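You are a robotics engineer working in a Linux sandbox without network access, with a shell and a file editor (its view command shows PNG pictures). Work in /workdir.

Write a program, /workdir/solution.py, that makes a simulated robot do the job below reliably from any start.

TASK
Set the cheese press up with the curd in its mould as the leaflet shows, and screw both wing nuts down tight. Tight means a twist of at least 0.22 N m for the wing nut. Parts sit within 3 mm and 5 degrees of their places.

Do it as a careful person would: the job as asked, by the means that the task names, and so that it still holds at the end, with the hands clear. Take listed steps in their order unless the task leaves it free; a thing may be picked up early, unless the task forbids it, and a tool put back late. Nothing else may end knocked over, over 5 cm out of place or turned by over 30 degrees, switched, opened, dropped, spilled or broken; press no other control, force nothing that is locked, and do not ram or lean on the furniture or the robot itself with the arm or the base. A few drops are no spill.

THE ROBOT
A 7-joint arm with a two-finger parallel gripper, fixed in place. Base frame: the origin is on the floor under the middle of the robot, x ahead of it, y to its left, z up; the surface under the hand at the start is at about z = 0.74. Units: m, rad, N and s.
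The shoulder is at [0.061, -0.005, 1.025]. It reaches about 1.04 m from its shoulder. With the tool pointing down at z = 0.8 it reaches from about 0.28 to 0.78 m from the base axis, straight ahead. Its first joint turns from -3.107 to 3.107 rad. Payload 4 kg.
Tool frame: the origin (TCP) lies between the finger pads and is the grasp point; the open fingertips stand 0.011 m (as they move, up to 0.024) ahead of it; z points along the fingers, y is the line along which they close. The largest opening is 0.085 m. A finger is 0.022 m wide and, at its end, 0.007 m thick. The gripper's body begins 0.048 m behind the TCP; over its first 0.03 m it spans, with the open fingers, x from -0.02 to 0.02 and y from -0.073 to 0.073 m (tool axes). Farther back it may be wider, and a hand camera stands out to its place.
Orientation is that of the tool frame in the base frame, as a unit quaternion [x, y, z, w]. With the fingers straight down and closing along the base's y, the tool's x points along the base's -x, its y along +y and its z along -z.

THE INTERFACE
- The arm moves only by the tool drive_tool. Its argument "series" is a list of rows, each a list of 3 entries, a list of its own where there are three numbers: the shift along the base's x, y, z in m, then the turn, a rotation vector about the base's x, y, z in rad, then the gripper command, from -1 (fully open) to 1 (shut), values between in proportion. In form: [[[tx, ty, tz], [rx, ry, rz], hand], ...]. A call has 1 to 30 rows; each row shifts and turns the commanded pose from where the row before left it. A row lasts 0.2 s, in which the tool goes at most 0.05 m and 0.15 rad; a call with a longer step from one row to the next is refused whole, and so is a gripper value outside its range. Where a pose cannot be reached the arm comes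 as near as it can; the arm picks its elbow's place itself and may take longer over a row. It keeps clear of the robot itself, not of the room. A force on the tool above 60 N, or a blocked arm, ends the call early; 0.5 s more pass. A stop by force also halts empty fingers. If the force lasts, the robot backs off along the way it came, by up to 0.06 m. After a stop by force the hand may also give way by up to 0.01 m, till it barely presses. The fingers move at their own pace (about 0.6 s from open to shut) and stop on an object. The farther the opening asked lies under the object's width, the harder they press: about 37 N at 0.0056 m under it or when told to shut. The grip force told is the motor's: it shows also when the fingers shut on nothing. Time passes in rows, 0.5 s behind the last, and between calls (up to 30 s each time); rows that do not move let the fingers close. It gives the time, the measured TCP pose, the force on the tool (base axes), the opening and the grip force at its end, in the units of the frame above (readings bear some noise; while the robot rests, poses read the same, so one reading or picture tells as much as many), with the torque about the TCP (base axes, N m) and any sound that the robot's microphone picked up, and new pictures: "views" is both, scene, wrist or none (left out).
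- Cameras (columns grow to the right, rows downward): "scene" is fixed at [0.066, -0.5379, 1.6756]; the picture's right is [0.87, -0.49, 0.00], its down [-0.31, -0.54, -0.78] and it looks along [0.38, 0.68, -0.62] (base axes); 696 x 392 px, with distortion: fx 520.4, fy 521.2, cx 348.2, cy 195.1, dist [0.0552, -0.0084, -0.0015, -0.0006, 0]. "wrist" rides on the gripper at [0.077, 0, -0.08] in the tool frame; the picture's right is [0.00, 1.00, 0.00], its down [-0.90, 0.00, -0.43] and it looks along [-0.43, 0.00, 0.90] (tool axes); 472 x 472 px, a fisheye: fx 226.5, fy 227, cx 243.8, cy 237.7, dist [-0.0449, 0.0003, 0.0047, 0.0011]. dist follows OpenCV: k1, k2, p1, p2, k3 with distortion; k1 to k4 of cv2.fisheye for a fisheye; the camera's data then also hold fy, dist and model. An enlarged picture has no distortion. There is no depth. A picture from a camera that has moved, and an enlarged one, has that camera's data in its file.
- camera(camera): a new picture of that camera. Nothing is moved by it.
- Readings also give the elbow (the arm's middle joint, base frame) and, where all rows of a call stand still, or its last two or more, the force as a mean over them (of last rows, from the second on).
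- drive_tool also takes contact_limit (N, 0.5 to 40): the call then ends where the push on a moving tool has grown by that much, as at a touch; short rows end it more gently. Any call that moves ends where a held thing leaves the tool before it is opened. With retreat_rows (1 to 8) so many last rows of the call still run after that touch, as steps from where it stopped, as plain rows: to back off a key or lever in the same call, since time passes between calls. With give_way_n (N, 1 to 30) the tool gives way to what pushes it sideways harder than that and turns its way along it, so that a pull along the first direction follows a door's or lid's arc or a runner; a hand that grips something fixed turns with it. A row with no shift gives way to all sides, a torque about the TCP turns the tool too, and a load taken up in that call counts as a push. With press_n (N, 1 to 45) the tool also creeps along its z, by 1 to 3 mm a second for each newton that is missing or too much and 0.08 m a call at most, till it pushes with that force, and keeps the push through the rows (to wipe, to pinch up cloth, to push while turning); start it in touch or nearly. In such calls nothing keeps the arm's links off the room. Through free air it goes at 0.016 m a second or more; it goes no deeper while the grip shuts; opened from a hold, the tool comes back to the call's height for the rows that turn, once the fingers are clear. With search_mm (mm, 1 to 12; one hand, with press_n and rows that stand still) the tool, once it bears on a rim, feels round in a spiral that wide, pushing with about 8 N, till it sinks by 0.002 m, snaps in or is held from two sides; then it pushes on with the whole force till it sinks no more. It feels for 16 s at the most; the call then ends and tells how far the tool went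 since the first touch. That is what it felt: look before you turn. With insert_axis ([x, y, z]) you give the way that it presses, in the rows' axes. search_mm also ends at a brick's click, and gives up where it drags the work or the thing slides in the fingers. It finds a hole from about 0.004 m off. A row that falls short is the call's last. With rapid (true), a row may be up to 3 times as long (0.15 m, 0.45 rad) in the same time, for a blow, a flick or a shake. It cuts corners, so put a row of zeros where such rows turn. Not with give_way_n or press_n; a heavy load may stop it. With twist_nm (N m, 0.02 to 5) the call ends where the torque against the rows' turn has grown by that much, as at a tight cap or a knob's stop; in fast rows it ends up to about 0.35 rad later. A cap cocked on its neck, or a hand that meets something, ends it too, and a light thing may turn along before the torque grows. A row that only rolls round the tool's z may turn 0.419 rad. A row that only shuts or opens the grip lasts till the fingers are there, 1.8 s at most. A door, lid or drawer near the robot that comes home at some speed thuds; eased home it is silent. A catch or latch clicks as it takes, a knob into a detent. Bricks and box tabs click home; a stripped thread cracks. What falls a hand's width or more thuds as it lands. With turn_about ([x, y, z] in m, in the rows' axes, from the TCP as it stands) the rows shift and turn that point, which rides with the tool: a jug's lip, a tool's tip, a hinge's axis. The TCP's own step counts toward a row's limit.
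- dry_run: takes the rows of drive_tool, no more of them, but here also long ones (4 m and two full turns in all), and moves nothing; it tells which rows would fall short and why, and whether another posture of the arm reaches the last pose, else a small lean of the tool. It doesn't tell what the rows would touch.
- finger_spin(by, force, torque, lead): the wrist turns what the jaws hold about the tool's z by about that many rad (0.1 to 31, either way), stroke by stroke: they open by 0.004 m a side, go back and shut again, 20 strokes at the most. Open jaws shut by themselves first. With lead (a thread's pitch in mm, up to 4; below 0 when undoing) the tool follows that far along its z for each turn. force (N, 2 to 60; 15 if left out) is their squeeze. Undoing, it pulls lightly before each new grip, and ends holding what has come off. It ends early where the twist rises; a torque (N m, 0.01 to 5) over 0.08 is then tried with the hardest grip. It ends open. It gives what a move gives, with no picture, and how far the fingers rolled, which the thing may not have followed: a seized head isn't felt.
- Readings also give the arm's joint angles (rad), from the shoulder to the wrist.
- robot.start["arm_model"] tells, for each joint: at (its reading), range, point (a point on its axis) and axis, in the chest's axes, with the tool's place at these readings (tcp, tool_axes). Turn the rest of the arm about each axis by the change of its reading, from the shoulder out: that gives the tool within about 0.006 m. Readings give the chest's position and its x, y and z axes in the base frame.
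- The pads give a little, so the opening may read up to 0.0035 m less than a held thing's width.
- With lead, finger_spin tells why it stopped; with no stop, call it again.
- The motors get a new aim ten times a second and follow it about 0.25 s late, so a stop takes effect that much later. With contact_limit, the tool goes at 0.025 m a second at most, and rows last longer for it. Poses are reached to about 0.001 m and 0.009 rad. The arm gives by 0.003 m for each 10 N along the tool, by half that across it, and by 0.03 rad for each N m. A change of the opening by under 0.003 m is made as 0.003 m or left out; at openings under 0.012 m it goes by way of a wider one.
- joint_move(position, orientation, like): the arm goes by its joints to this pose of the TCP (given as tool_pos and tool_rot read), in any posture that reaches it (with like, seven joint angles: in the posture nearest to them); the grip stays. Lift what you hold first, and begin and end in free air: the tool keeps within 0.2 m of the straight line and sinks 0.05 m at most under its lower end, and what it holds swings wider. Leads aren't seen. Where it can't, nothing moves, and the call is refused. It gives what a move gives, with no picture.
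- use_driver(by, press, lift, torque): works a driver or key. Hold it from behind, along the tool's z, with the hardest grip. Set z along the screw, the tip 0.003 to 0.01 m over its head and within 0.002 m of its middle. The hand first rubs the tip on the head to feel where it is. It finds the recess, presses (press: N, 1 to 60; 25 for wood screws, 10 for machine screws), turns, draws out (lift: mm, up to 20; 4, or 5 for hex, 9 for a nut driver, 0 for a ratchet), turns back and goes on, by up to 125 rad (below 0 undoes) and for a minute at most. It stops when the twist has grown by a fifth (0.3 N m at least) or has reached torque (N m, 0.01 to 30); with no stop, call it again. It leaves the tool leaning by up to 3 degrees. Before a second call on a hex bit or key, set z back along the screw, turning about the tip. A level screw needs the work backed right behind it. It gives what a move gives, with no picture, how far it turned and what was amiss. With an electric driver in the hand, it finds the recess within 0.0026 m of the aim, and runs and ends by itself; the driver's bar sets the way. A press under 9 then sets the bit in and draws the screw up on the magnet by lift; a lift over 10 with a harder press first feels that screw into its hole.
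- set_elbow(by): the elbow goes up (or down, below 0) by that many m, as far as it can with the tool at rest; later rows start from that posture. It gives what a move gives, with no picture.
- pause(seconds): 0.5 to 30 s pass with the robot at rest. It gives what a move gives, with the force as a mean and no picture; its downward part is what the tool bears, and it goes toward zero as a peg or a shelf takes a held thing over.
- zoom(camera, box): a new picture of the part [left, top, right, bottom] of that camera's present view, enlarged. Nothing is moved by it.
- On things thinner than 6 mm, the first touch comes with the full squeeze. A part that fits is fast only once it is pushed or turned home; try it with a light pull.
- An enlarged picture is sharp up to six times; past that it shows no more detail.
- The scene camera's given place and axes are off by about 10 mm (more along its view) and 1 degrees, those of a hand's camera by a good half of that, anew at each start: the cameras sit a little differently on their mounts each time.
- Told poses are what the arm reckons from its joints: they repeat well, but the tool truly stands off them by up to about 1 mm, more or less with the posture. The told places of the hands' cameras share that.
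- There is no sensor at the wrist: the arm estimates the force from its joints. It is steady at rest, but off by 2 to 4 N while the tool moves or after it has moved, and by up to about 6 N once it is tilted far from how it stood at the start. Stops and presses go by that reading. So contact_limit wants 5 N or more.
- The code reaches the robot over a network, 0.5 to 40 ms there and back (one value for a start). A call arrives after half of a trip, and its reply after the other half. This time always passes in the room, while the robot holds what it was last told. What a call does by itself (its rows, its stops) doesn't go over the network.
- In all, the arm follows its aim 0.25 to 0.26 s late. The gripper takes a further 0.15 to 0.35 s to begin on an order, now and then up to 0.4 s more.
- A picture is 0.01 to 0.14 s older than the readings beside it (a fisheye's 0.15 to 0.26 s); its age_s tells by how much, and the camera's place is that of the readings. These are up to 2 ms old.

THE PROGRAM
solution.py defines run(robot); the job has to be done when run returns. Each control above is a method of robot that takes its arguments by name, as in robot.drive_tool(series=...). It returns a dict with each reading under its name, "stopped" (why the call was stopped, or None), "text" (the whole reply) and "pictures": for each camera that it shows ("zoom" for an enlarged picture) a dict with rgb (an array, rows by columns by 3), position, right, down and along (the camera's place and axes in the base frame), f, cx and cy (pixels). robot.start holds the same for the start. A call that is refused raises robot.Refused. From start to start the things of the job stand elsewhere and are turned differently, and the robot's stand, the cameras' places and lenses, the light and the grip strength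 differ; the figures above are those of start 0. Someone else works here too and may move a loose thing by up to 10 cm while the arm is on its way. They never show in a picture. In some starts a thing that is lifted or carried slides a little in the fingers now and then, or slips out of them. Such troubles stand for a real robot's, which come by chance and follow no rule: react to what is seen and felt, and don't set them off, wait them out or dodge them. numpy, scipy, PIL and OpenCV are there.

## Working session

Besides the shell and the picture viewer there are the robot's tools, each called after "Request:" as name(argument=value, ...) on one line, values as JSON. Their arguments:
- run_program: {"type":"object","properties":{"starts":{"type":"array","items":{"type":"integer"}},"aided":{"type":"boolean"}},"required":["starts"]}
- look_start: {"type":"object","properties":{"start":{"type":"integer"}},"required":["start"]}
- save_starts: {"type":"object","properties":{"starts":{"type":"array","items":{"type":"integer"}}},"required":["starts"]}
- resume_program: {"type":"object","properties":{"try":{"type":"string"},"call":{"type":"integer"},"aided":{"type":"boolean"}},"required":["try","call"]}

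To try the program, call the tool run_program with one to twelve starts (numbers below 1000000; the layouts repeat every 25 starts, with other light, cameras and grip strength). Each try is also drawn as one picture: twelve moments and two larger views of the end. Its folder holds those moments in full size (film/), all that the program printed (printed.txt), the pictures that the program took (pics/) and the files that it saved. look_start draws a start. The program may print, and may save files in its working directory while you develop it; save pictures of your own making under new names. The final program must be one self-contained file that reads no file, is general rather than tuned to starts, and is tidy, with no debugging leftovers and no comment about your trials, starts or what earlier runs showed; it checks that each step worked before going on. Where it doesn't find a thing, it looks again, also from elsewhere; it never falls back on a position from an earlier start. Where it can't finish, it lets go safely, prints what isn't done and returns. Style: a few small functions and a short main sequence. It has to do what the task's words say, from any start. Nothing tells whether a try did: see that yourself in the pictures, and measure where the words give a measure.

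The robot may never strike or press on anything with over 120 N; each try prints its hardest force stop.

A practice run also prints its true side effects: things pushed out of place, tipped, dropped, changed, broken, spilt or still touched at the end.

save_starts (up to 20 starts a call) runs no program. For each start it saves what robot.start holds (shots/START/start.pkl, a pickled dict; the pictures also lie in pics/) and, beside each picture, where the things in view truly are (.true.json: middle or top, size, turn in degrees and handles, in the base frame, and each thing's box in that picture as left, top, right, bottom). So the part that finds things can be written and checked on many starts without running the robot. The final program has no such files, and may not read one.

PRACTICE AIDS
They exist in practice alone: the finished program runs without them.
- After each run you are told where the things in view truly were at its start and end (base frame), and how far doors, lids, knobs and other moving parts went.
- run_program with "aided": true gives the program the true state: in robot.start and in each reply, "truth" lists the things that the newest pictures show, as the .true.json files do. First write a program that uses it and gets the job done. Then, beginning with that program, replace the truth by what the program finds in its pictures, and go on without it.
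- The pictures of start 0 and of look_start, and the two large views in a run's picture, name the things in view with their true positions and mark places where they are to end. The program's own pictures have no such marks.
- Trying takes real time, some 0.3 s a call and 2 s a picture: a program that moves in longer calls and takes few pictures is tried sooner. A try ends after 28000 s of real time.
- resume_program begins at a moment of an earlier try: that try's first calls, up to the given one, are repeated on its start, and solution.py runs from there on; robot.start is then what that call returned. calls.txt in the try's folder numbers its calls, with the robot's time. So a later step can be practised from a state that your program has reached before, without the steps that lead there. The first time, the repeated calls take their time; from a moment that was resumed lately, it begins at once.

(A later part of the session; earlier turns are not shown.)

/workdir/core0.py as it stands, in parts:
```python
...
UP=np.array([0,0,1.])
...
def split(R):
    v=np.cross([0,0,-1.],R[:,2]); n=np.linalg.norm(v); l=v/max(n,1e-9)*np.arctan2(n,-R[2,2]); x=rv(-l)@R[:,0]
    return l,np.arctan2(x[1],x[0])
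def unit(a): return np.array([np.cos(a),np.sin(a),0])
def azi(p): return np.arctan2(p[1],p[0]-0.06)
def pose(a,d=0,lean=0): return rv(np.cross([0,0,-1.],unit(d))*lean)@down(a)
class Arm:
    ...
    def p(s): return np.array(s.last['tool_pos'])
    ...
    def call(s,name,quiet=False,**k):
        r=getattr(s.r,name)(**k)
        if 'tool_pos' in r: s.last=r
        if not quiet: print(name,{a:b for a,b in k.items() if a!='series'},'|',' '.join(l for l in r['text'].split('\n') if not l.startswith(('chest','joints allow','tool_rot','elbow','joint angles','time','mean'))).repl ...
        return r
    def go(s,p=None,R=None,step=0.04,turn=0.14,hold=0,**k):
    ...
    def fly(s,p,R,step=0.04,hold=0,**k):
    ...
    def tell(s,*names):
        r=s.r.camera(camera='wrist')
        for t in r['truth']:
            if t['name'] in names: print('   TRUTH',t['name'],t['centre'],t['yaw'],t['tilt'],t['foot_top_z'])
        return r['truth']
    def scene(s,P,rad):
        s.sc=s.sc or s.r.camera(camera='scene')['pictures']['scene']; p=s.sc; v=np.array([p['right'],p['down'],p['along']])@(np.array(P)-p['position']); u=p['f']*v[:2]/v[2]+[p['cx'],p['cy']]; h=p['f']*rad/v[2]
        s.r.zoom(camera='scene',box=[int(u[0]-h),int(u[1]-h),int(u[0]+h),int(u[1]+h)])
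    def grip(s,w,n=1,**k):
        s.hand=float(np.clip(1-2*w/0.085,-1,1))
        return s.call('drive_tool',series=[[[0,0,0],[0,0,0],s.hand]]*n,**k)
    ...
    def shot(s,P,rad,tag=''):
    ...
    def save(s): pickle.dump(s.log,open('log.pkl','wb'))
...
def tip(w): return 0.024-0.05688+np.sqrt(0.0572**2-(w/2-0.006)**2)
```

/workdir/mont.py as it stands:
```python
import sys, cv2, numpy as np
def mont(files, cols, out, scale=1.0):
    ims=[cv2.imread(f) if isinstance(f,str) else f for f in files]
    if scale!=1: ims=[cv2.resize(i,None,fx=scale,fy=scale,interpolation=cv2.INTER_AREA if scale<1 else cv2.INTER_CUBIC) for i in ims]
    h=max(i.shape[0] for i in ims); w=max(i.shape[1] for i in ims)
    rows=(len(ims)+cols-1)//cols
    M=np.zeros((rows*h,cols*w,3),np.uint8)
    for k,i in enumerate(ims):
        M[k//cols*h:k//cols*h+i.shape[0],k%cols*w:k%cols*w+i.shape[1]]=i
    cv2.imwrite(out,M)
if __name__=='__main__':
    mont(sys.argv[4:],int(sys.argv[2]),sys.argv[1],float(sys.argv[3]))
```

View /tmp/a.png

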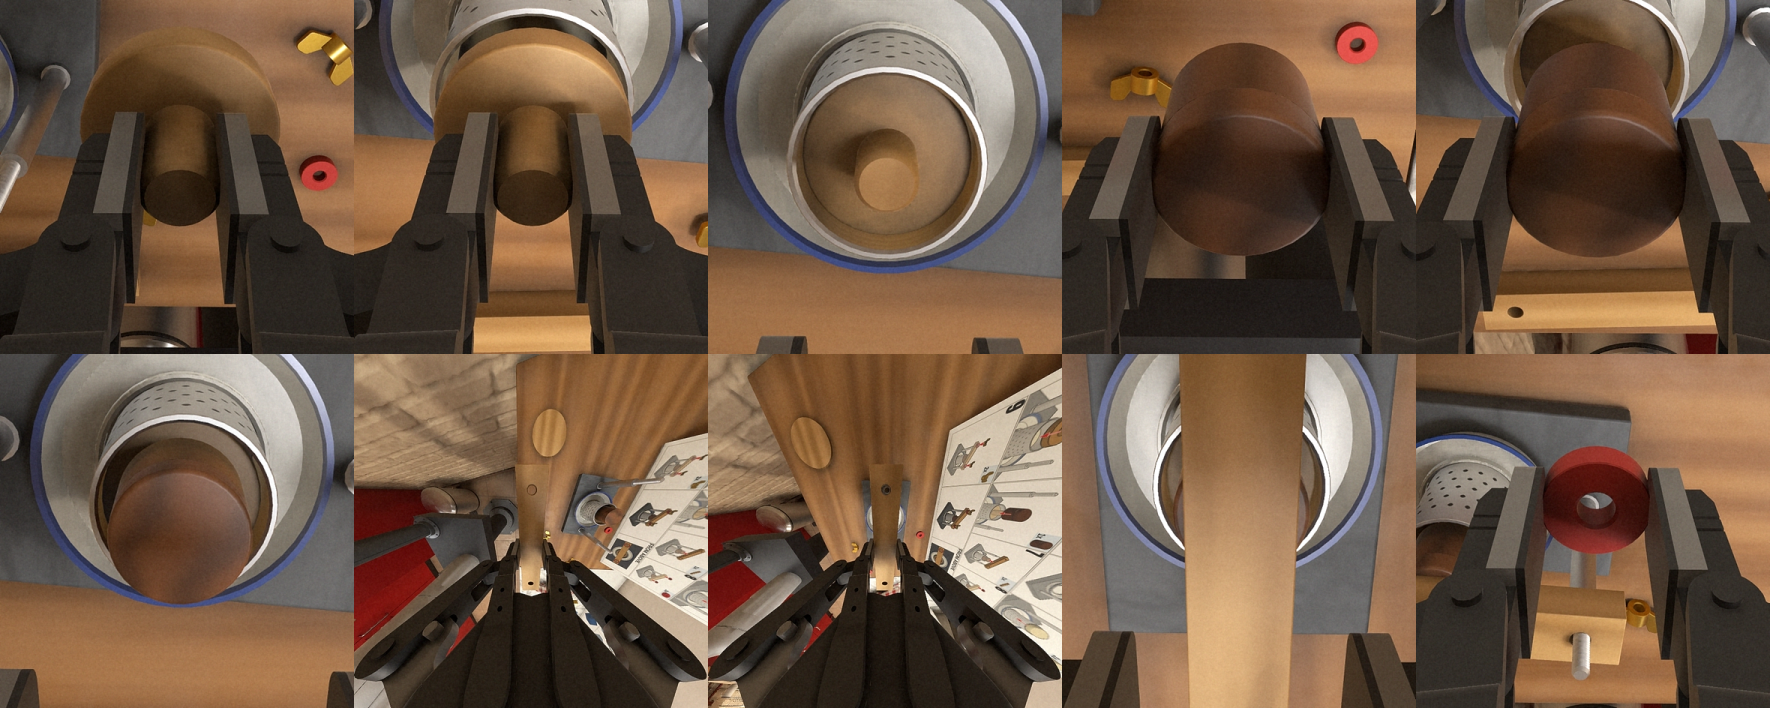

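```bash
cd /workdir; cat > exp.py <<'E'
def run(robot):
    A=Arm(robot); A.grip(.06,quiet=True)
    A.sc=robot.camera(camera='scene')['pictures']['scene']; c=A.sc['position']
    P=np.array([.5,.0,1.12]); v=P-c; v[2]=0; az=np.arctan2(v[1],v[0])
    for a in (az-np.pi/2,az):
        A.fly(P,pose(a,az,.6),quiet=True); r=A.scene(P-A.R[:,2]*.11,.15)
        A.log.append(dict(r['pictures']['zoom'],tool_pos=A.p,tool_R=A.R))
    c=np.array([.542,.03,.74]); nn=np.radians(137); n=unit(nn); o=c-n*.0115; ph=np.radians(50)
    R=pose(nn+np.pi,nn+np.pi,ph); T=o+n*.009+UP*.0102; g=T-R[:,2]*tip(.0414)
    A.fly([.5,.05,.95],pose(nn+np.pi),quiet=True); A.fly(g+[0,0,.07],R); A.shot(c,.04,'pre'); A.go(g,step=.01); A.scene(g-R[:,2]*.05,.12); A.grip(.03); A.tell('wing nut'); A.shot(c,.04,'shut')
    A.go(g+[0,0,.1]); A.tell('wing nut')
    h=np.radians(-130); R2=pose(h,h+np.pi,np.pi/2-ph); s=np.array([.6,.1,.74]); g2=s+unit(h)*(.0102-.0087)+UP*.009-R2[:,2]*tip(.0414)
    A.fly(g2+[0,0,.1],R2); A.tell('wing nut'); A.go(g2+[0,0,.006]); A.go(g2-[0,0,.004],step=.001,contact_limit=6); A.scene(g2-R2[:,2]*.05,.12); A.tell('wing nut'); A.grip(.055); A.go(g2+[0,0,.06]); A.tell('wing nut')
    a=h+np.pi; g=s+UP*(.008+tip(.0414)); A.fly(g+[0,0,.06],pose(a)); A.shot(s,.04,'up'); A.go(g,step=.01); A.grip(.03); A.go(g+[0,0,.2]); A.tell('wing nut'); A.shot(A.p-[0,0,.02],.04,'held')
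    post=np.array([.538,.272,.892])-unit(np.radians(85))*.0726
    A.fly(post+UP*(.008+tip(.0414)+.02),pose(azi(post)-np.pi/2)); A.go(post+UP*(.008+tip(.0414)+.003),hold=2); A.shot(A.p-[0,0,.02],.04,'over'); A.tell('wing nut')
    A.go(A.p-[0,0,.012],step=.001,contact_limit=6); A.tell('wing nut'); A.shot(A.p-[0,0,.02],.04,'on')
    A.save()
E
sed -i "s/        s.r.zoom(camera='scene',box/        return s.r.zoom(camera='scene',box/" core0.py; cat core0.py exp.py > solution.py
```

```text
(no output)
```

Request:
resume_program(try="008_start3", call=185, aided=true)

```text
start 3: the program ran to its end; ended at 248 s after 39 calls; force stops 0; side effects: press nut1 is still touched; picture: runs/009_start3/film.png
truly, at the start (base frame, m): press base middle [0.538, 0.272, 0.816], turned -95.0 degrees; whey dish middle [0.723, 0.544, 0.751], turned 171.0 degrees; cheese mould middle [0.527, 0.546, 0.77], turned 35.0 degrees; curd middle [0.408, 0.247, 0.759], turned -4.0 degrees; follower disc middle [0.602, 0.125, 0.758], turned -12.0 degrees; pusher block middle [0.498, 0.098, 0.758], turned -154.0 degrees; press bar middle [0.347, 0.247, 0.749], turned 92.0 degrees; thick washer middle [0.654, 0.195, 0.744], turned -173.0 degrees; thick washer middle [0.446, 0.023, 0.744], turned 180.0 degrees; wing nut middle [0.414, 0.16, 0.748], turned -100.0 degrees; wing nut middle [0.542, 0.03, 0.748], turned -133.0 degrees; curd board middle [0.383, 0.45, 0.744], turned 90.0 degrees
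truly, at the end (base frame, m): press base middle [0.538, 0.272, 0.816], turned -95.0 degrees; whey dish middle [0.538, 0.273, 0.773], turned 132.0 degrees; cheese mould middle [0.538, 0.272, 0.799], turned 12.0 degrees; pusher block middle [0.538, 0.273, 0.837], turned -154.0 degrees; press bar middle [0.538, 0.273, 0.864], turned 85.0 degrees; thick washer middle [0.545, 0.344, 0.877], turned -173.0 degrees; thick washer middle [0.531, 0.2, 0.877], turned 180.0 degrees; wing nut middle [0.414, 0.16, 0.748], turned -100.0 degrees; wing nut middle [0.532, 0.2, 0.9], turned 23.0 degrees; cheese press leaflet middle [0.786, 0.239, 0.873], turned -90.0 degrees; curd board middle [0.383, 0.45, 0.744], turned 90.0 degrees; tea towel middle [0.519, -0.157, 0.76], its own corners [[0.36, -0.169, 0.741], [0.51, -0.219, 0.741], [0.615, -0.072, 0.741], [0.563, -0.111, 0.768]], 20% lying open
truly, parts that move: blue mailer left inner wall turns from 90 (shut) to 0 (open) degrees: -0 at the start, -0 to -0 on the way, -0 at the end; blue mailer left wall top turns from 90 (shut) to 0 (open) degrees: -0 at the start, -0 to -0 on the way, -0 at the end
ng nut [0.599, 0.1, 0.849] 140.0 1 [0.837, 0.861]
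drive_tool {} | p: [0.5896, 0.088, 0.773] force: [-1.3, -0.1, 1.6] torque: [-0.19, -0.01, 0.06] width: 0.042 g: 26.1
drive_tool {'contact_limit': 6} | p: [0.5891, 0.0875, 0.7675] force: [-0.7, -1.4, 3.4] torque: [-0.28, 0.06, 0.06] width: 0.042 g: 25.9 stopped in row 8: the force on the tool changed by as much as was asked; the commanded pose now lies on the row's line, as far along as the tool got
   TRUTH wing nut [0.414, 0.16, 0.748] -100.0 90 [0.74, 0.757]
   TRUTH wing nut [0.598, 0.1, 0.752] 140.0 1 [0.74, 0.764]
drive_tool {} | p: [0.5891, 0.0876, 0.7675] force: [-0.5, -1.2, 3.2] torque: [-0.29, 0.06, 0.06] width: 0.0552 g: 0.0
drive_tool {} | p: [0.5895, 0.0887, 0.8266] force: [-0.1, -1.8, 0.8] torque: [0.06, -0.03, 0.24] width: 0.0552 g: 0.1
   TRUTH wing nut [0.414, 0.16, 0.748] -100.0 90 [0.74, 0.757]
   TRUTH wing nut [0.598, 0.1, 0.752] 140.0 0 [0.74, 0.763]
drive_tool {} | p: [0.6001, 0.0997, 0.8291] force: [0.9, -1.3, 1.1] torque: [0.32, 0.25, 0.07] width: 0.0547 g: 0.2
shot 4 up [195, 184, 292, 281] (472, 472, 3) 1060.3
drive_tool {} | p: [0.6007, 0.0994, 0.7694] force: [-0.3, 0.5, 2.6] torque: [-0.04, 0.08, 0.01] width: 0.0547 g: 0.0
drive_tool {} | p: [0.6008, 0.1001, 0.7703] force: [-0.3, 0.0, 1.7] torque: [-0.01, -0.02, 0.14] width: 0.042 g: 25.7
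drive_tool {} | p: [0.5999, 0.0994, 0.9689] force: [-1.0, -0.8, 0.6] torque: [0.15, -0.05, 0.05] width: 0.042 g: 25.6
   TRUTH wing nut [0.414, 0.16, 0.748] -100.0 90 [0.74, 0.757]
   TRUTH wing nut [0.598, 0.098, 0.95] 140.0 1 [0.939, 0.962]
shot 5 held [172, 213, 315, 355] (472, 472, 3) 639.7
drive_tool {} | p: [0.5325, 0.2007, 0.942] force: [1.1, 0.4, 2.5] torque: [-0.05, 0.17, 0.06] width: 0.042 g: 25.5
drive_tool {} | p: [0.5317, 0.1994, 0.9264] force: [-0.1, -0.3, 0.8] torque: [0.11, 0.12, -0.01] width: 0.042 g: 26.1
shot 6 over [172, 213, 315, 355] (472, 472, 3) 639.7
   TRUTH wing nut [0.414, 0.16, 0.748] -100.0 90 [0.74, 0.757]
   TRUTH wing nut [0.53, 0.202, 0.908] 23.0 0 [0.896, 0.919]
drive_tool {'contact_limit': 6} | p: [0.5329, 0.1986, 0.9182] force: [1.7, -1.6, 1.3] torque: [0.01, -0.18, 0.09] width: 0.042 g: 26.1 stopped in row 12: the force on the tool changed by as much as was asked; the commanded pose now lies on the row's line, as far along as the tool got
   TRUTH wing nut [0.414, 0.16, 0.748] -100.0 90 [0.74, 0.757]
   TRUTH wing nut [0.532, 0.2, 0.9] 23.0 0 [0.888, 0.911]
shot 7 on [172, 213, 315, 355] (472, 472, 3) 639.7
```

```bash
cd /workdir; head -18 runs/009_start3/printed.txt | cut -c1-170; tail -3 runs/009_start3/calls.txt;  P=runs/009_start3/pics; python3 mont.py /tmp/a.png 4 0.75 $(ls $P/*zoom.png | tail -10)
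```

```text
drive_tool {} | p: [0.5312, 0.0393, 0.8355] force: [0.2, 1.3, 0.6] torque: [-0.23, 0.37, -0.15] width: 0.0603 g: 0.0
shot 2 pre [200, 262, 287, 349] (472, 472, 3) 1066.0
drive_tool {} | p: [0.531, 0.0406, 0.7631] force: [-0.5, 2.3, 1.9] torque: [-0.14, 0.42, -0.12] width: 0.0603 g: 0.0
drive_tool {} | p: [0.531, 0.0407, 0.7631] force: [-0.4, 2.4, 2.0] torque: [-0.13, 0.43, -0.13] width: 0.042 g: 26.0
   TRUTH wing nut [0.414, 0.16, 0.748] -100.0 90 [0.74, 0.757]
   TRUTH wing nut [0.542, 0.03, 0.748] -133.0 91 [0.74, 0.757]
shot 3 shut [178, 222, 310, 354] (472, 472, 3) 699.6
drive_tool {} | p: [0.5314, 0.0404, 0.8655] force: [0.4, 2.3, 0.0] torque: [-0.32, 0.31, -0.31] width: 0.042 g: 26.5
   TRUTH wing nut [0.414, 0.16, 0.748] -100.0 90 [0.74, 0.757]
   TRUTH wing nut [0.543, 0.03, 0.85] -133.0 90 [0.842, 0.859]
drive_tool {} | p: [0.5904, 0.088, 0.8649] force: [0.0, -1.8, 2.4] torque: [-0.22, 0.14, 0.2] width: 0.042 g: 26.1
   TRUTH wing nut [0.414, 0.16, 0.748] -100.0 90 [0.74, 0.757]
   TRUTH wing nut [0.599, 0.1, 0.849] 140.0 1 [0.837, 0.861]
drive_tool {} | p: [0.5896, 0.088, 0.773] force: [-1.3, -0.1, 1.6] torque: [-0.19, -0.01, 0.06] width: 0.042 g: 26.1
drive_tool {'contact_limit': 6} | p: [0.5891, 0.0875, 0.7675] force: [-0.7, -1.4, 3.4] torque: [-0.28, 0.06, 0.06] width: 0.042 g: 25.9 stopped in row 8: the force on the
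   TRUTH wing nut [0.414, 0.16, 0.748] -100.0 90 [0.74, 0.757]
   TRUTH wing nut [0.598, 0.1, 0.752] 140.0 1 [0.74, 0.764]
drive_tool {} | p: [0.5891, 0.0876, 0.7675] force: [-0.5, -1.2, 3.2] torque: [-0.29, 0.06, 0.06] width: 0.0552 g: 0.0
222 247.9 s drive_tool
223 247.9 s camera
224 247.9 s zoom
```

View /tmp/a.png

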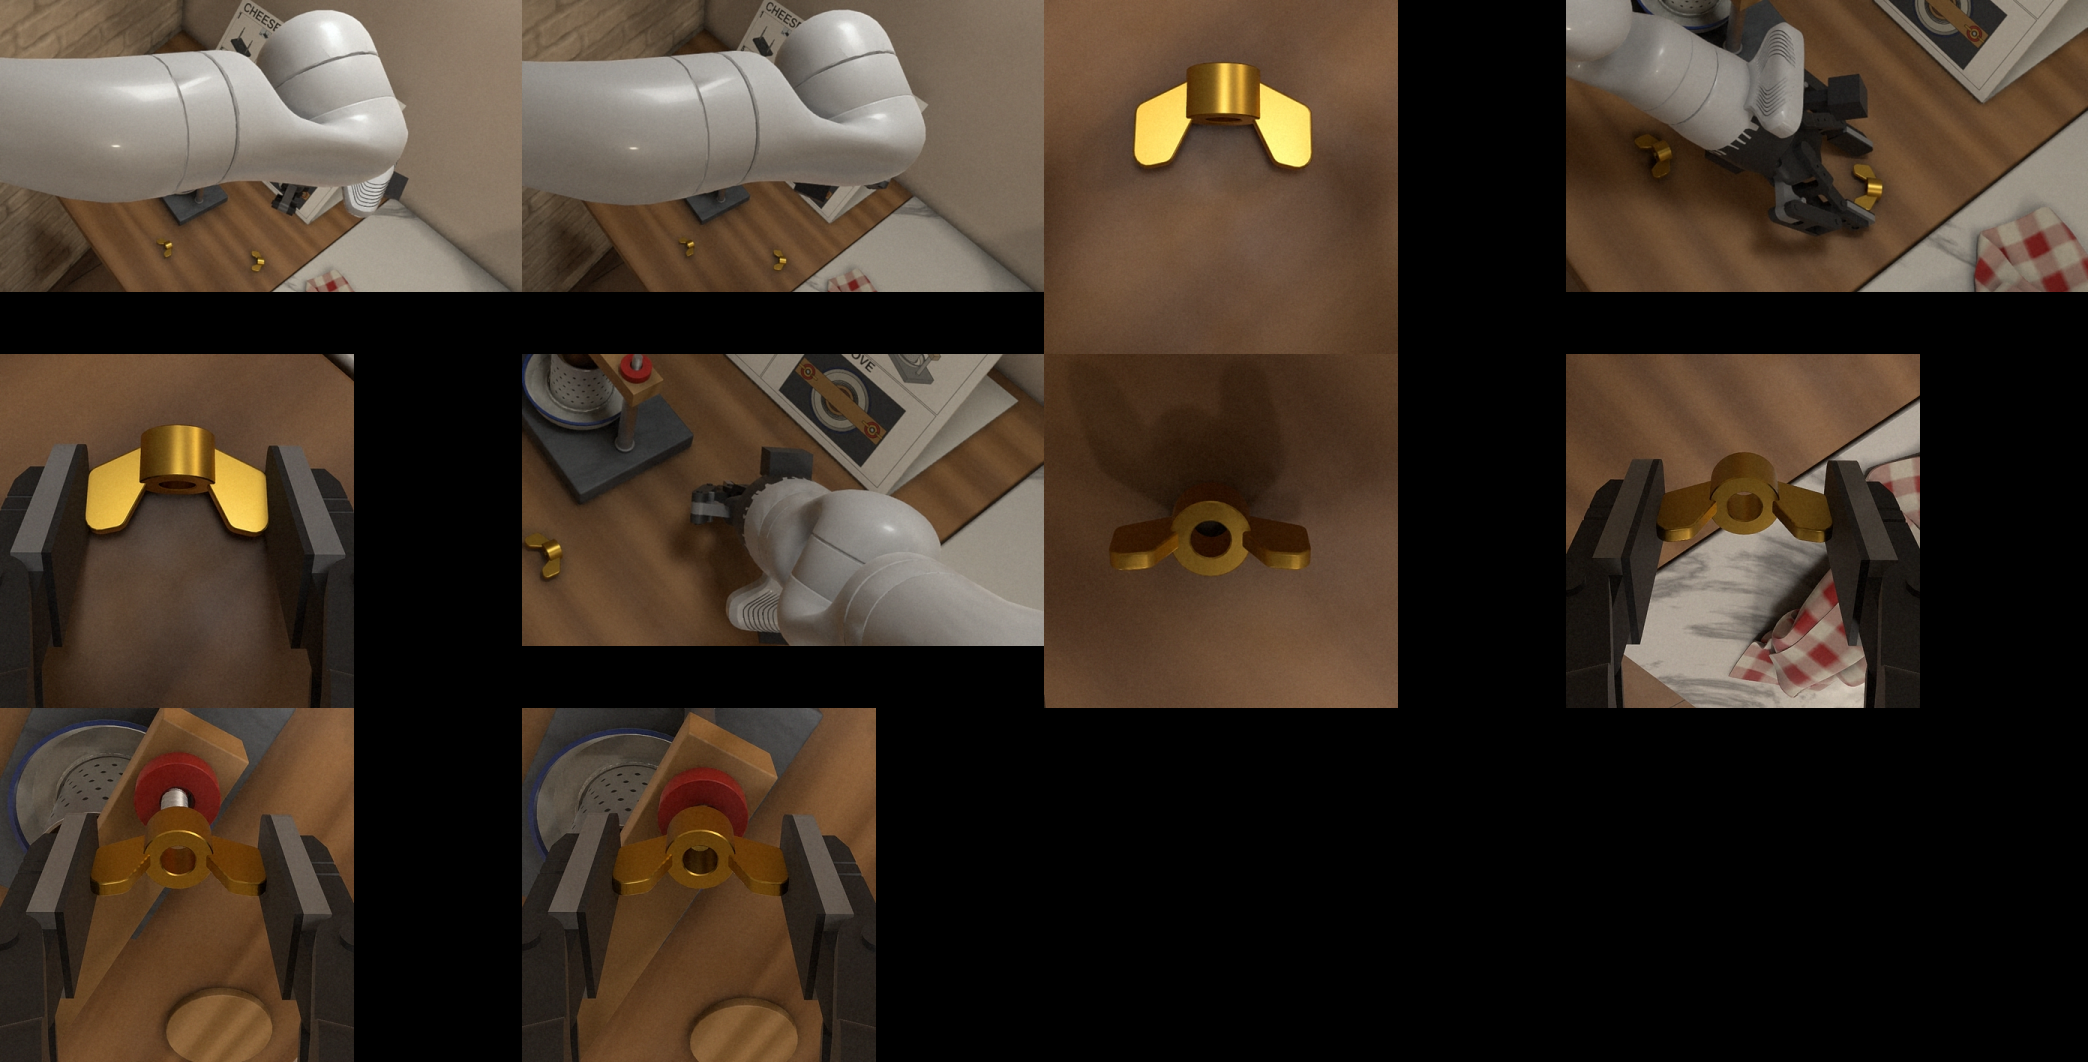

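```bash
cd /workdir; cat > exp.py <<'E'
def run(robot):
    A=Arm(robot); A.hand=1-2*.03/.085
    def nut():
        for t in robot.camera(camera='wrist')['truth']:
            if t['name']=='press base' or t['name']=='wing nut' and t['centre'][2]>.8: print('   T',t['name'],t['centre'],t['yaw'],t['tilt'],t['foot_top_z'])
    A.grip(.055); A.call('pause',seconds=3); nut()
    A.go([.5317,.1997,A.p[2]]); A.grip(.03); nut()
    for i in range(4):
        r=A.call('finger_spin',by=12.56,force=15,torque=.3,lead=1.25); print(r['time'],r['joint angles']); nut()
    A.shot(A.p-[0,0,.02],.04,'on')
E
cat core0.py exp.py > solution.py
```

```text
(no output)
```

Request:
resume_program(try="009_start3", call=224, aided=true)

```text
start 3: the program ran to its end; ended at 463 s after 15 calls; force stops 0; side effects: none; picture: runs/010_start3/film.png
truly, at the start (base frame, m): press base middle [0.538, 0.272, 0.816], turned -95.0 degrees; whey dish middle [0.723, 0.544, 0.751], turned 171.0 degrees; cheese mould middle [0.527, 0.546, 0.77], turned 35.0 degrees; curd middle [0.408, 0.247, 0.759], turned -4.0 degrees; follower disc middle [0.602, 0.125, 0.758], turned -12.0 degrees; pusher block middle [0.498, 0.098, 0.758], turned -154.0 degrees; press bar middle [0.347, 0.247, 0.749], turned 92.0 degrees; thick washer middle [0.654, 0.195, 0.744], turned -173.0 degrees; thick washer middle [0.446, 0.023, 0.744], turned 180.0 degrees; wing nut middle [0.414, 0.16, 0.748], turned -100.0 degrees; wing nut middle [0.542, 0.03, 0.748], turned -133.0 degrees; curd board middle [0.383, 0.45, 0.744], turned 90.0 degrees
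truly, at the end (base frame, m): press base middle [0.538, 0.272, 0.816], turned -95.0 degrees; whey dish middle [0.538, 0.273, 0.773], turned 132.0 degrees; cheese mould middle [0.538, 0.272, 0.799], turned 12.0 degrees; follower disc middle [0.538, 0.273, 0.825], turned -12.0 degrees; pusher block middle [0.538, 0.273, 0.837], turned -153.0 degrees; press bar middle [0.538, 0.272, 0.864], turned 85.0 degrees; thick washer middle [0.545, 0.343, 0.877], turned -173.0 degrees; thick washer middle [0.531, 0.2, 0.877], turned 180.0 degrees; wing nut middle [0.414, 0.16, 0.748], turned -100.0 degrees; wing nut middle [0.532, 0.2, 0.892], turned 15.0 degrees; cheese press leaflet middle [0.786, 0.239, 0.873], turned -90.0 degrees; curd board middle [0.383, 0.45, 0.744], turned 90.0 degrees; tea towel middle [0.519, -0.157, 0.76], its own corners [[0.36, -0.169, 0.741], [0.51, -0.219, 0.741], [0.615, -0.072, 0.741], [0.563, -0.111, 0.768]], 20% lying open
truly, parts that move: blue mailer left inner wall turns from 90 (shut) to 0 (open) degrees: -0 at the start, -0 to -0 on the way, -0 at the end; blue mailer left wall top turns from 90 (shut) to 0 (open) degrees: -0 at the start, -0 to -0 on the way, -0 at the end
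drive_tool {} | p: [0.5321, 0.1991, 0.918] force: [-0.1, -1.0, 0.2] torque: [0.19, -0.04, 0.11] width: 0.0547 g: 0.2
pause {'seconds': 3} | p: [0.5321, 0.199, 0.9181] force: [-0.2, -1.0, 0.1] torque: [0.2, -0.05, 0.11] width: 0.0547 g: 0.0
   T press base [0.538, 0.272, 0.816] -95.0 0 [0.74, 0.892]
   T wing nut [0.532, 0.2, 0.9] 23.0 0 [0.888, 0.911]
drive_tool {} | p: [0.5319, 0.2002, 0.9183] force: [-0.4, -1.6, 0.9] torque: [0.31, 0.0, 0.11] width: 0.0547 g: 0.0
drive_tool {} | p: [0.532, 0.2003, 0.9182] force: [0.1, -1.3, 0.1] torque: [0.27, 0.07, 0.08] width: 0.042 g: 25.9
   T press base [0.538, 0.272, 0.816] -95.0 0 [0.74, 0.892]
   T wing nut [0.532, 0.2, 0.9] 23.0 0 [0.888, 0.911]
finger_spin {'by': 12.56, 'force': 15, 'torque': 0.3, 'lead': 1.25} | p: [0.5324, 0.2003, 0.9167] force: [-0.3, -2.4, 0.4] torque: [0.4, 0.05, -0.04] width: 0.062 g: 0.1 fingers rolled: 12.566 strokes: 6
314.8 [0.569, 0.609, 0.283, 1.456, -0.178, 1.117, -1.419]
   T press base [0.538, 0.272, 0.816] -95.0 0 [0.74, 0.892]
   T wing nut [0.532, 0.2, 0.897] 23.0 0 [0.886, 0.909]
finger_spin {'by': 12.56, 'force': 15, 'torque': 0.3, 'lead': 1.25} | p: [0.5324, 0.2001, 0.9155] force: [0.5, -2.4, 2.3] torque: [0.45, 0.13, 0.01] width: 0.062 g: 0.0 fingers rolled: 12.566 strokes: 6
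377.7 [0.586, 0.609, 0.312, 1.463, -0.197, 1.11, -1.4]
   T press base [0.538, 0.272, 0.816] -95.0 0 [0.74, 0.892]
   T wing nut [0.532, 0.2, 0.895] 24.0 0 [0.883, 0.906]
finger_spin {'by': 12.56, 'force': 15, 'torque': 0.3, 'lead': 1.25} | p: [0.5323, 0.2004, 0.9141] force: [0.0, -0.3, 0.4] torque: [0.18, 0.12, 0.06] width: 0.062 g: 0.1 fingers rolled: 12.566 strokes: 6
439.4 [0.586, 0.613, 0.309, 1.459, -0.194, 1.114, -1.401]
   T press base [0.538, 0.272, 0.816] -95.0 0 [0.74, 0.892]
   T wing nut [0.532, 0.2, 0.892] 24.0 0 [0.881, 0.904]
finger_spin {'by': 12.56, 'force': 15, 'torque': 0.3, 'lead': 1.25} | p: [0.5324, 0.1999, 0.9155] force: [0.0, -0.7, 0.9] torque: [0.11, 0.06, 0.02] width: 0.062 g: 0.0 fingers rolled: 0.942 strokes: 3 stopped: the twist at the wrist rose to the torque asked for
463.0 [0.597, 0.613, 0.339, 1.464, -0.222, 1.115, -1.52]
   T press base [0.538, 0.272, 0.816] -95.0 0 [0.74, 0.892]
   T wing nut [0.532, 0.2, 0.892] 15.0 0 [0.881, 0.904]
shot 0 on [171, 212, 314, 355] (472, 472, 3) 639.7
```

```bash
cd /workdir; tail -1 runs/010_start3/calls.txt; cat > exp.py <<'E'
def run(robot):
    A=Arm(robot); A.hand=1-2*.062/.085
    def nut():
        return [(t['centre'],t['yaw']) for t in robot.camera(camera='wrist')['truth'] if t['name']=='press base' or t['name']=='wing nut' and t['centre'][2]>.8]
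    def rep(r): print(round(np.degrees(split(A.R)[1]),1), r['wrist_torque'], r['wrist_force'], r['width'], r['stopped'], [l for l in r['text'].split('\n') if 'sound' in l or 'hear' in l or 'crack' in l], nut())
    rep(A.last)
    A.go(A.p-[0,0,.003],quiet=True)
    rep(A.grip(.02,quiet=True))
    for i in range(16):
        r=A.call('drive_tool',quiet=True,series=[[[0,0,0],[0,0,-.04],A.hand]]+[[[0,0,0],[0,0,0],A.hand]]*3); rep(r)
    rep(A.grip(.06,quiet=True))
E
cat core0.py exp.py > solution.py
```

```text
239 463.0 s zoom
```

Request:
resume_program(try="010_start3", call=239, aided=true)

```text
start 3: the program ran to its end; ended at 487 s after 38 calls; force stops 0; side effects: none; picture: runs/011_start3/film.png
truly, at the start (base frame, m): press base middle [0.538, 0.272, 0.816], turned -95.0 degrees; whey dish middle [0.723, 0.544, 0.751], turned 171.0 degrees; cheese mould middle [0.527, 0.546, 0.77], turned 35.0 degrees; curd middle [0.408, 0.247, 0.759], turned -4.0 degrees; follower disc middle [0.602, 0.125, 0.758], turned -12.0 degrees; pusher block middle [0.498, 0.098, 0.758], turned -154.0 degrees; press bar middle [0.347, 0.247, 0.749], turned 92.0 degrees; thick washer middle [0.654, 0.195, 0.744], turned -173.0 degrees; thick washer middle [0.446, 0.023, 0.744], turned 180.0 degrees; wing nut middle [0.414, 0.16, 0.748], turned -100.0 degrees; wing nut middle [0.542, 0.03, 0.748], turned -133.0 degrees; curd board middle [0.383, 0.45, 0.744], turned 90.0 degrees
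truly, at the end (base frame, m): press base middle [0.538, 0.272, 0.816], turned -95.0 degrees; whey dish middle [0.538, 0.273, 0.773], turned 132.0 degrees; cheese mould middle [0.538, 0.272, 0.799], turned 12.0 degrees; follower disc middle [0.538, 0.273, 0.825], turned -12.0 degrees; pusher block middle [0.538, 0.273, 0.837], turned -153.0 degrees; press bar middle [0.538, 0.272, 0.864], turned 85.0 degrees; thick washer middle [0.545, 0.343, 0.877], turned -173.0 degrees; thick washer middle [0.531, 0.2, 0.877], turned 180.0 degrees; wing nut middle [0.414, 0.16, 0.748], turned -100.0 degrees; wing nut middle [0.532, 0.2, 0.892], turned 12.0 degrees; cheese press leaflet middle [0.786, 0.239, 0.873], turned -90.0 degrees; curd board middle [0.383, 0.45, 0.744], turned 90.0 degrees; tea towel middle [0.519, -0.157, 0.76], its own corners [[0.36, -0.169, 0.741], [0.51, -0.219, 0.741], [0.615, -0.072, 0.741], [0.563, -0.111, 0.768]], 20% lying open
-74.8 [0.11, 0.07, 0.02] [0.1, -0.7, 0.8] 0.062 None [] [([0.538, 0.272, 0.816], -95.0), ([0.532, 0.2, 0.892], 15.0)]
-74.8 [-0.02, 0.33, 0.03] [0.6, -0.6, 1.3] 0.042 None [] [([0.538, 0.272, 0.816], -95.0), ([0.532, 0.2, 0.892], 15.0)]
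-76.7 [0.07, 0.28, 0.22] [0.6, -0.4, 0.7] 0.042 None [] [([0.538, 0.272, 0.816], -95.0), ([0.532, 0.2, 0.892], 14.0)]
-79.1 [0.12, -0.13, 0.34] [-1.4, -0.6, 2.5] 0.042 None [] [([0.538, 0.272, 0.816], -95.0), ([0.532, 0.2, 0.892], 13.0)]
-81.4 [0.35, 0.23, 0.25] [1.3, -2.0, 2.1] 0.042 None [] [([0.538, 0.272, 0.816], -95.0), ([0.532, 0.2, 0.892], 12.0)]
-83.5 [0.19, 0.34, 0.35] [-0.1, -0.9, 2.9] 0.042 None [] [([0.538, 0.272, 0.816], -95.0), ([0.532, 0.2, 0.892], 12.0)]
-86.0 [0.16, -0.26, 0.2] [-0.5, -1.0, 1.9] 0.042 None [] [([0.538, 0.272, 0.816], -95.0), ([0.532, 0.2, 0.892], 12.0)]
-88.3 [0.18, -0.25, 0.11] [0.5, -0.9, 2.3] 0.042 None [] [([0.538, 0.272, 0.816], -95.0), ([0.532, 0.2, 0.892], 11.0)]
-90.6 [0.21, 0.08, 0.19] [-0.3, -1.6, 1.3] 0.042 None [] [([0.538, 0.272, 0.816], -95.0), ([0.532, 0.2, 0.892], 11.0)]
-93.0 [0.15, 0.14, 0.19] [0.8, 0.0, 0.7] 0.0416 None [] [([0.538, 0.272, 0.816], -95.0), ([0.532, 0.2, 0.892], 11.0)]
-95.5 [0.23, 0.11, 0.13] [-0.7, -1.8, 0.0] 0.0412 None [] [([0.538, 0.272, 0.816], -95.0), ([0.532, 0.2, 0.892], 11.0)]
-97.9 [0.31, -0.02, 0.17] [-0.5, -1.2, -0.8] 0.0407 None [] [([0.538, 0.272, 0.816], -95.0), ([0.532, 0.2, 0.892], 11.0)]
-100.2 [0.26, -0.15, 0.07] [0.1, -0.8, -0.6] 0.0405 None [] [([0.538, 0.272, 0.816], -95.0), ([0.532, 0.2, 0.892], 11.0)]
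-102.7 [0.14, 0.23, -0.09] [-1.1, -1.1, 1.4] 0.04 None [] [([0.538, 0.272, 0.816], -95.0), ([0.532, 0.2, 0.892], 11.0)]
-105.0 [0.32, -0.29, -0.09] [-2.7, -2.0, -0.2] 0.0392 None [] [([0.538, 0.272, 0.816], -95.0), ([0.532, 0.2, 0.892], 11.0)]
-107.1 [0.09, 0.05, -0.09] [-1.4, -0.6, 0.2] 0.0388 None [] [([0.538, 0.272, 0.816], -95.0), ([0.532, 0.2, 0.892], 11.0)]
-109.5 [0.26, 0.12, -0.13] [-1.4, -2.0, 0.7] 0.0379 None [] [([0.538, 0.272, 0.816], -95.0), ([0.532, 0.2, 0.892], 11.0)]
-111.9 [0.32, -0.12, -0.19] [-0.8, -1.7, -0.1] 0.0372 None [] [([0.538, 0.272, 0.816], -95.0), ([0.532, 0.2, 0.892], 12.0)]
-111.5 [0.41, -0.08, -0.08] [-0.6, -2.6, 0.0] 0.0601 None [] [([0.538, 0.272, 0.816], -95.0), ([0.532, 0.2, 0.892], 12.0)]
```

```bash
cd /workdir; cat > exp.py <<'E'
def run(robot):
    A=Arm(robot); A.hand=1-2*.062/.085
    def nut():
        return [(t['centre'],t['yaw']) for t in robot.camera(camera='wrist')['truth'] if t['name']=='press base' or t['name']=='wing nut' and t['centre'][2]>.8]
    def rep(r): print(round(np.degrees(split(A.R)[1]),1), r['wrist_torque'], r['wrist_force'], r['width'], r['stopped'], [l for l in r['text'].split('\n') if 'sound' in l or 'hear' in l or 'crack' in l], nut())
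    A.fly([.532,.2,.885+.024],pose(np.radians(15)),quiet=True)
    rep(A.last)
    rep(A.grip(.0,quiet=True)); A.shot(A.p-[0,0,.02],.04,'on')
    for i in range(20):
        r=A.call('drive_tool',quiet=True,series=[[[0,0,0],[0,0,-.06],A.hand]]+[[[0,0,0],[0,0,0],A.hand]]*3); rep(r)
    A.shot(A.p-[0,0,.02],.04,'on')
    rep(A.grip(.06,quiet=True))
E
cat core0.py exp.py > solution.py
```

```text
(no output)
```

Request:
resume_program(try="010_start3", call=239, aided=true)

```text
start 3: the program ran to its end; ended at 496 s after 48 calls; force stops 0; side effects: none; picture: runs/012_start3/film.png
truly, at the start (base frame, m): press base middle [0.538, 0.272, 0.816], turned -95.0 degrees; whey dish middle [0.723, 0.544, 0.751], turned 171.0 degrees; cheese mould middle [0.527, 0.546, 0.77], turned 35.0 degrees; curd middle [0.408, 0.247, 0.759], turned -4.0 degrees; follower disc middle [0.602, 0.125, 0.758], turned -12.0 degrees; pusher block middle [0.498, 0.098, 0.758], turned -154.0 degrees; press bar middle [0.347, 0.247, 0.749], turned 92.0 degrees; thick washer middle [0.654, 0.195, 0.744], turned -173.0 degrees; thick washer middle [0.446, 0.023, 0.744], turned 180.0 degrees; wing nut middle [0.414, 0.16, 0.748], turned -100.0 degrees; wing nut middle [0.542, 0.03, 0.748], turned -133.0 degrees; curd board middle [0.383, 0.45, 0.744], turned 90.0 degrees
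truly, at the end (base frame, m): press base middle [0.544, 0.273, 0.816], turned -101.0 degrees; whey dish middle [0.544, 0.274, 0.773], turned 126.0 degrees; cheese mould middle [0.544, 0.273, 0.799], turned 7.0 degrees; follower disc middle [0.544, 0.274, 0.825], turned -17.0 degrees; pusher block middle [0.544, 0.274, 0.837], turned -159.0 degrees; press bar middle [0.544, 0.273, 0.864], turned 79.0 degrees; thick washer middle [0.558, 0.343, 0.877], turned -178.0 degrees; thick washer middle [0.53, 0.202, 0.877], turned 174.0 degrees; wing nut middle [0.414, 0.16, 0.748], turned -100.0 degrees; wing nut middle [0.531, 0.202, 0.892], turned -19.0 degrees; cheese press leaflet middle [0.786, 0.239, 0.873], turned -90.0 degrees; curd board middle [0.383, 0.45, 0.744], turned 90.0 degrees; tea towel middle [0.519, -0.157, 0.76], its own corners [[0.36, -0.169, 0.741], [0.51, -0.219, 0.741], [0.615, -0.072, 0.741], [0.563, -0.111, 0.768]], 20% lying open
2, 0.816], -95.0), ([0.532, 0.2, 0.892], 15.0)]
8.5 [0.19, 0.12, 0.27] [0.5, -1.0, 2.3] 0.0172 None [] [([0.538, 0.272, 0.816], -95.0), ([0.532, 0.2, 0.892], 15.0)]
4.9 [0.21, 0.06, 0.15] [-0.4, -1.0, 2.0] 0.0176 None [] [([0.538, 0.272, 0.816], -95.0), ([0.532, 0.2, 0.892], 15.0)]
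1.4 [0.25, 0.17, 0.16] [-0.2, -1.7, 2.2] 0.0176 None [] [([0.538, 0.272, 0.816], -95.0), ([0.532, 0.2, 0.892], 15.0)]
-2.2 [0.34, -0.11, 0.23] [-1.5, -1.5, 2.6] 0.0181 None [] [([0.538, 0.272, 0.816], -95.0), ([0.532, 0.2, 0.892], 15.0)]
-5.4 [0.07, -0.01, 0.19] [0.0, -1.5, 2.7] 0.0181 None [] [([0.538, 0.272, 0.816], -95.0), ([0.532, 0.2, 0.892], 15.0)]
-9.3 [0.2, -0.11, 0.08] [-1.6, -2.7, 2.0] 0.0181 None [] [([0.538, 0.272, 0.816], -95.0), ([0.532, 0.2, 0.892], 15.0)]
-12.6 [0.39, -0.12, 0.03] [-1.2, -2.0, 0.9] 0.0181 None [] [([0.538, 0.272, 0.816], -95.0), ([0.532, 0.2, 0.892], 15.0)]
-15.6 [0.3, -0.15, 0.32] [-2.2, -2.2, 0.6] 0.0181 None [] [([0.538, 0.272, 0.816], -95.0), ([0.532, 0.2, 0.892], 15.0)]
-19.0 [-0.06, 0.03, 0.31] [-1.4, -0.3, -0.6] 0.0181 None [] [([0.538, 0.272, 0.816], -95.0), ([0.532, 0.2, 0.892], 12.0)]
-22.3 [0.0, 0.07, 0.39] [-1.3, -0.7, 0.5] 0.0181 None [] [([0.538, 0.272, 0.816], -95.0), ([0.532, 0.2, 0.892], 9.0)]
-25.7 [0.01, -0.43, 0.55] [-3.1, -0.5, 0.6] 0.0181 None [] [([0.538, 0.272, 0.816], -95.0), ([0.532, 0.2, 0.892], 6.0)]
-29.0 [0.07, 0.06, 0.62] [-1.0, -1.8, -0.1] 0.0181 None [] [([0.538, 0.272, 0.816], -95.0), ([0.532, 0.2, 0.892], 3.0)]
-32.3 [0.16, -0.16, 0.65] [-0.8, -1.2, 0.6] 0.0183 None [] [([0.538, 0.272, 0.816], -95.0), ([0.532, 0.2, 0.892], 0.0)]
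-35.6 [0.27, 0.18, 0.75] [0.2, -2.1, 0.2] 0.0183 None [] [([0.538, 0.272, 0.816], -95.0), ([0.531, 0.2, 0.892], -3.0)]
-39.2 [0.14, 0.57, 0.73] [-0.6, 1.1, 1.1] 0.0183 None [] [([0.538, 0.272, 0.816], -96.0), ([0.531, 0.2, 0.892], -6.0)]
-42.3 [0.19, 0.36, 0.86] [-2.3, 0.9, 1.9] 0.0188 None [] [([0.538, 0.272, 0.816], -96.0), ([0.531, 0.2, 0.892], -9.0)]
-45.3 [0.07, 0.03, 0.95] [-3.8, 1.4, 3.1] 0.0188 None [] [([0.538, 0.272, 0.816], -96.0), ([0.531, 0.2, 0.892], -12.0)]
-49.2 [0.35, -0.39, 0.69] [-2.7, 2.3, 2.3] 0.0188 None [] [([0.542, 0.274, 0.816], -99.0), ([0.531, 0.202, 0.892], -16.0)]
-52.5 [0.19, -0.15, 0.83] [-4.2, 3.0, 2.2] 0.0188 None [] [([0.544, 0.273, 0.816], -101.0), ([0.531, 0.202, 0.892], -19.0)]
shot 1 on [172, 213, 315, 355] (472, 472, 3) 639.7
-52.0 [0.16, -0.04, 0.06] [-0.8, -1.2, 1.1] 0.0596 None [] [([0.544, 0.273, 0.816], -101.0), ([0.531, 0.202, 0.892], -19.0)]
```

```bash
cd /workdir; cat > t5.py <<'E'
from vis0 import *
from mont import mont
import itertools
def pr(p,X):
    R=np.array([p['right'],p['down'],p['along']]).T; v=(X-p['position'])@R; k=p['dist']
    u=v[...,:2]/v[...,2:]; r2=(u**2).sum(-1,keepdims=True); u=u*(1+k[0]*r2+k[1]*r2**2)
    return u*[p['f'],p['fy']]+[p['cx'],p['cy']]
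B=[((-.011,.011),(-.058,.058),(-.026,.011)),((-.02,.02),(-.073,.073),(-.08,-.026)),((-.042,.042),(-.045,.045),(-.30,-.08)),
   ((.06,.105),(-.018,.018),(-.118,-.072)),((-.07,-.04),(-.022,.022),(-.13,-.085)),((.03,.08),(-.048,.048),(-.185,-.14))]
ims=[]
for s in (1,2,9,10,5):
    st=pickle.load(open(f'shots/{s}/start.pkl','rb')); p=st['pictures']['scene']
    Rt=Rot.from_quat(st['tool_rot']).as_matrix(); P=np.array(st['tool_pos'])
    c=pr(p,P+Rt@[0,0,-.09]); d=np.linalg.norm(P-p['position']); k=300/(p['f']*.2/d)
    M=np.array([[k,0,200-k*c[0]],[0,k,230-k*c[1]]]); im=cv2.warpAffine(p['rgb'][...,::-1],M,(400,460),flags=cv2.INTER_CUBIC); im=(255*(im/255.)**.6).astype(np.uint8)
    for b,col in zip(B,[(0,255,0),(255,255,0),(255,0,0),(0,0,255),(255,0,255),(0,255,255)]):
        V=np.array(list(itertools.product(*b))); U=(pr(p,P+V@Rt.T)*k+M[:,2]).astype(np.int32)
        cv2.polylines(im,[cv2.convexHull(U)],True,col,1,cv2.LINE_AA)
    ims.append(im)
mont(ims,5,'/tmp/a.png')
E
python3 t5.py
```

```text
(no output)
```

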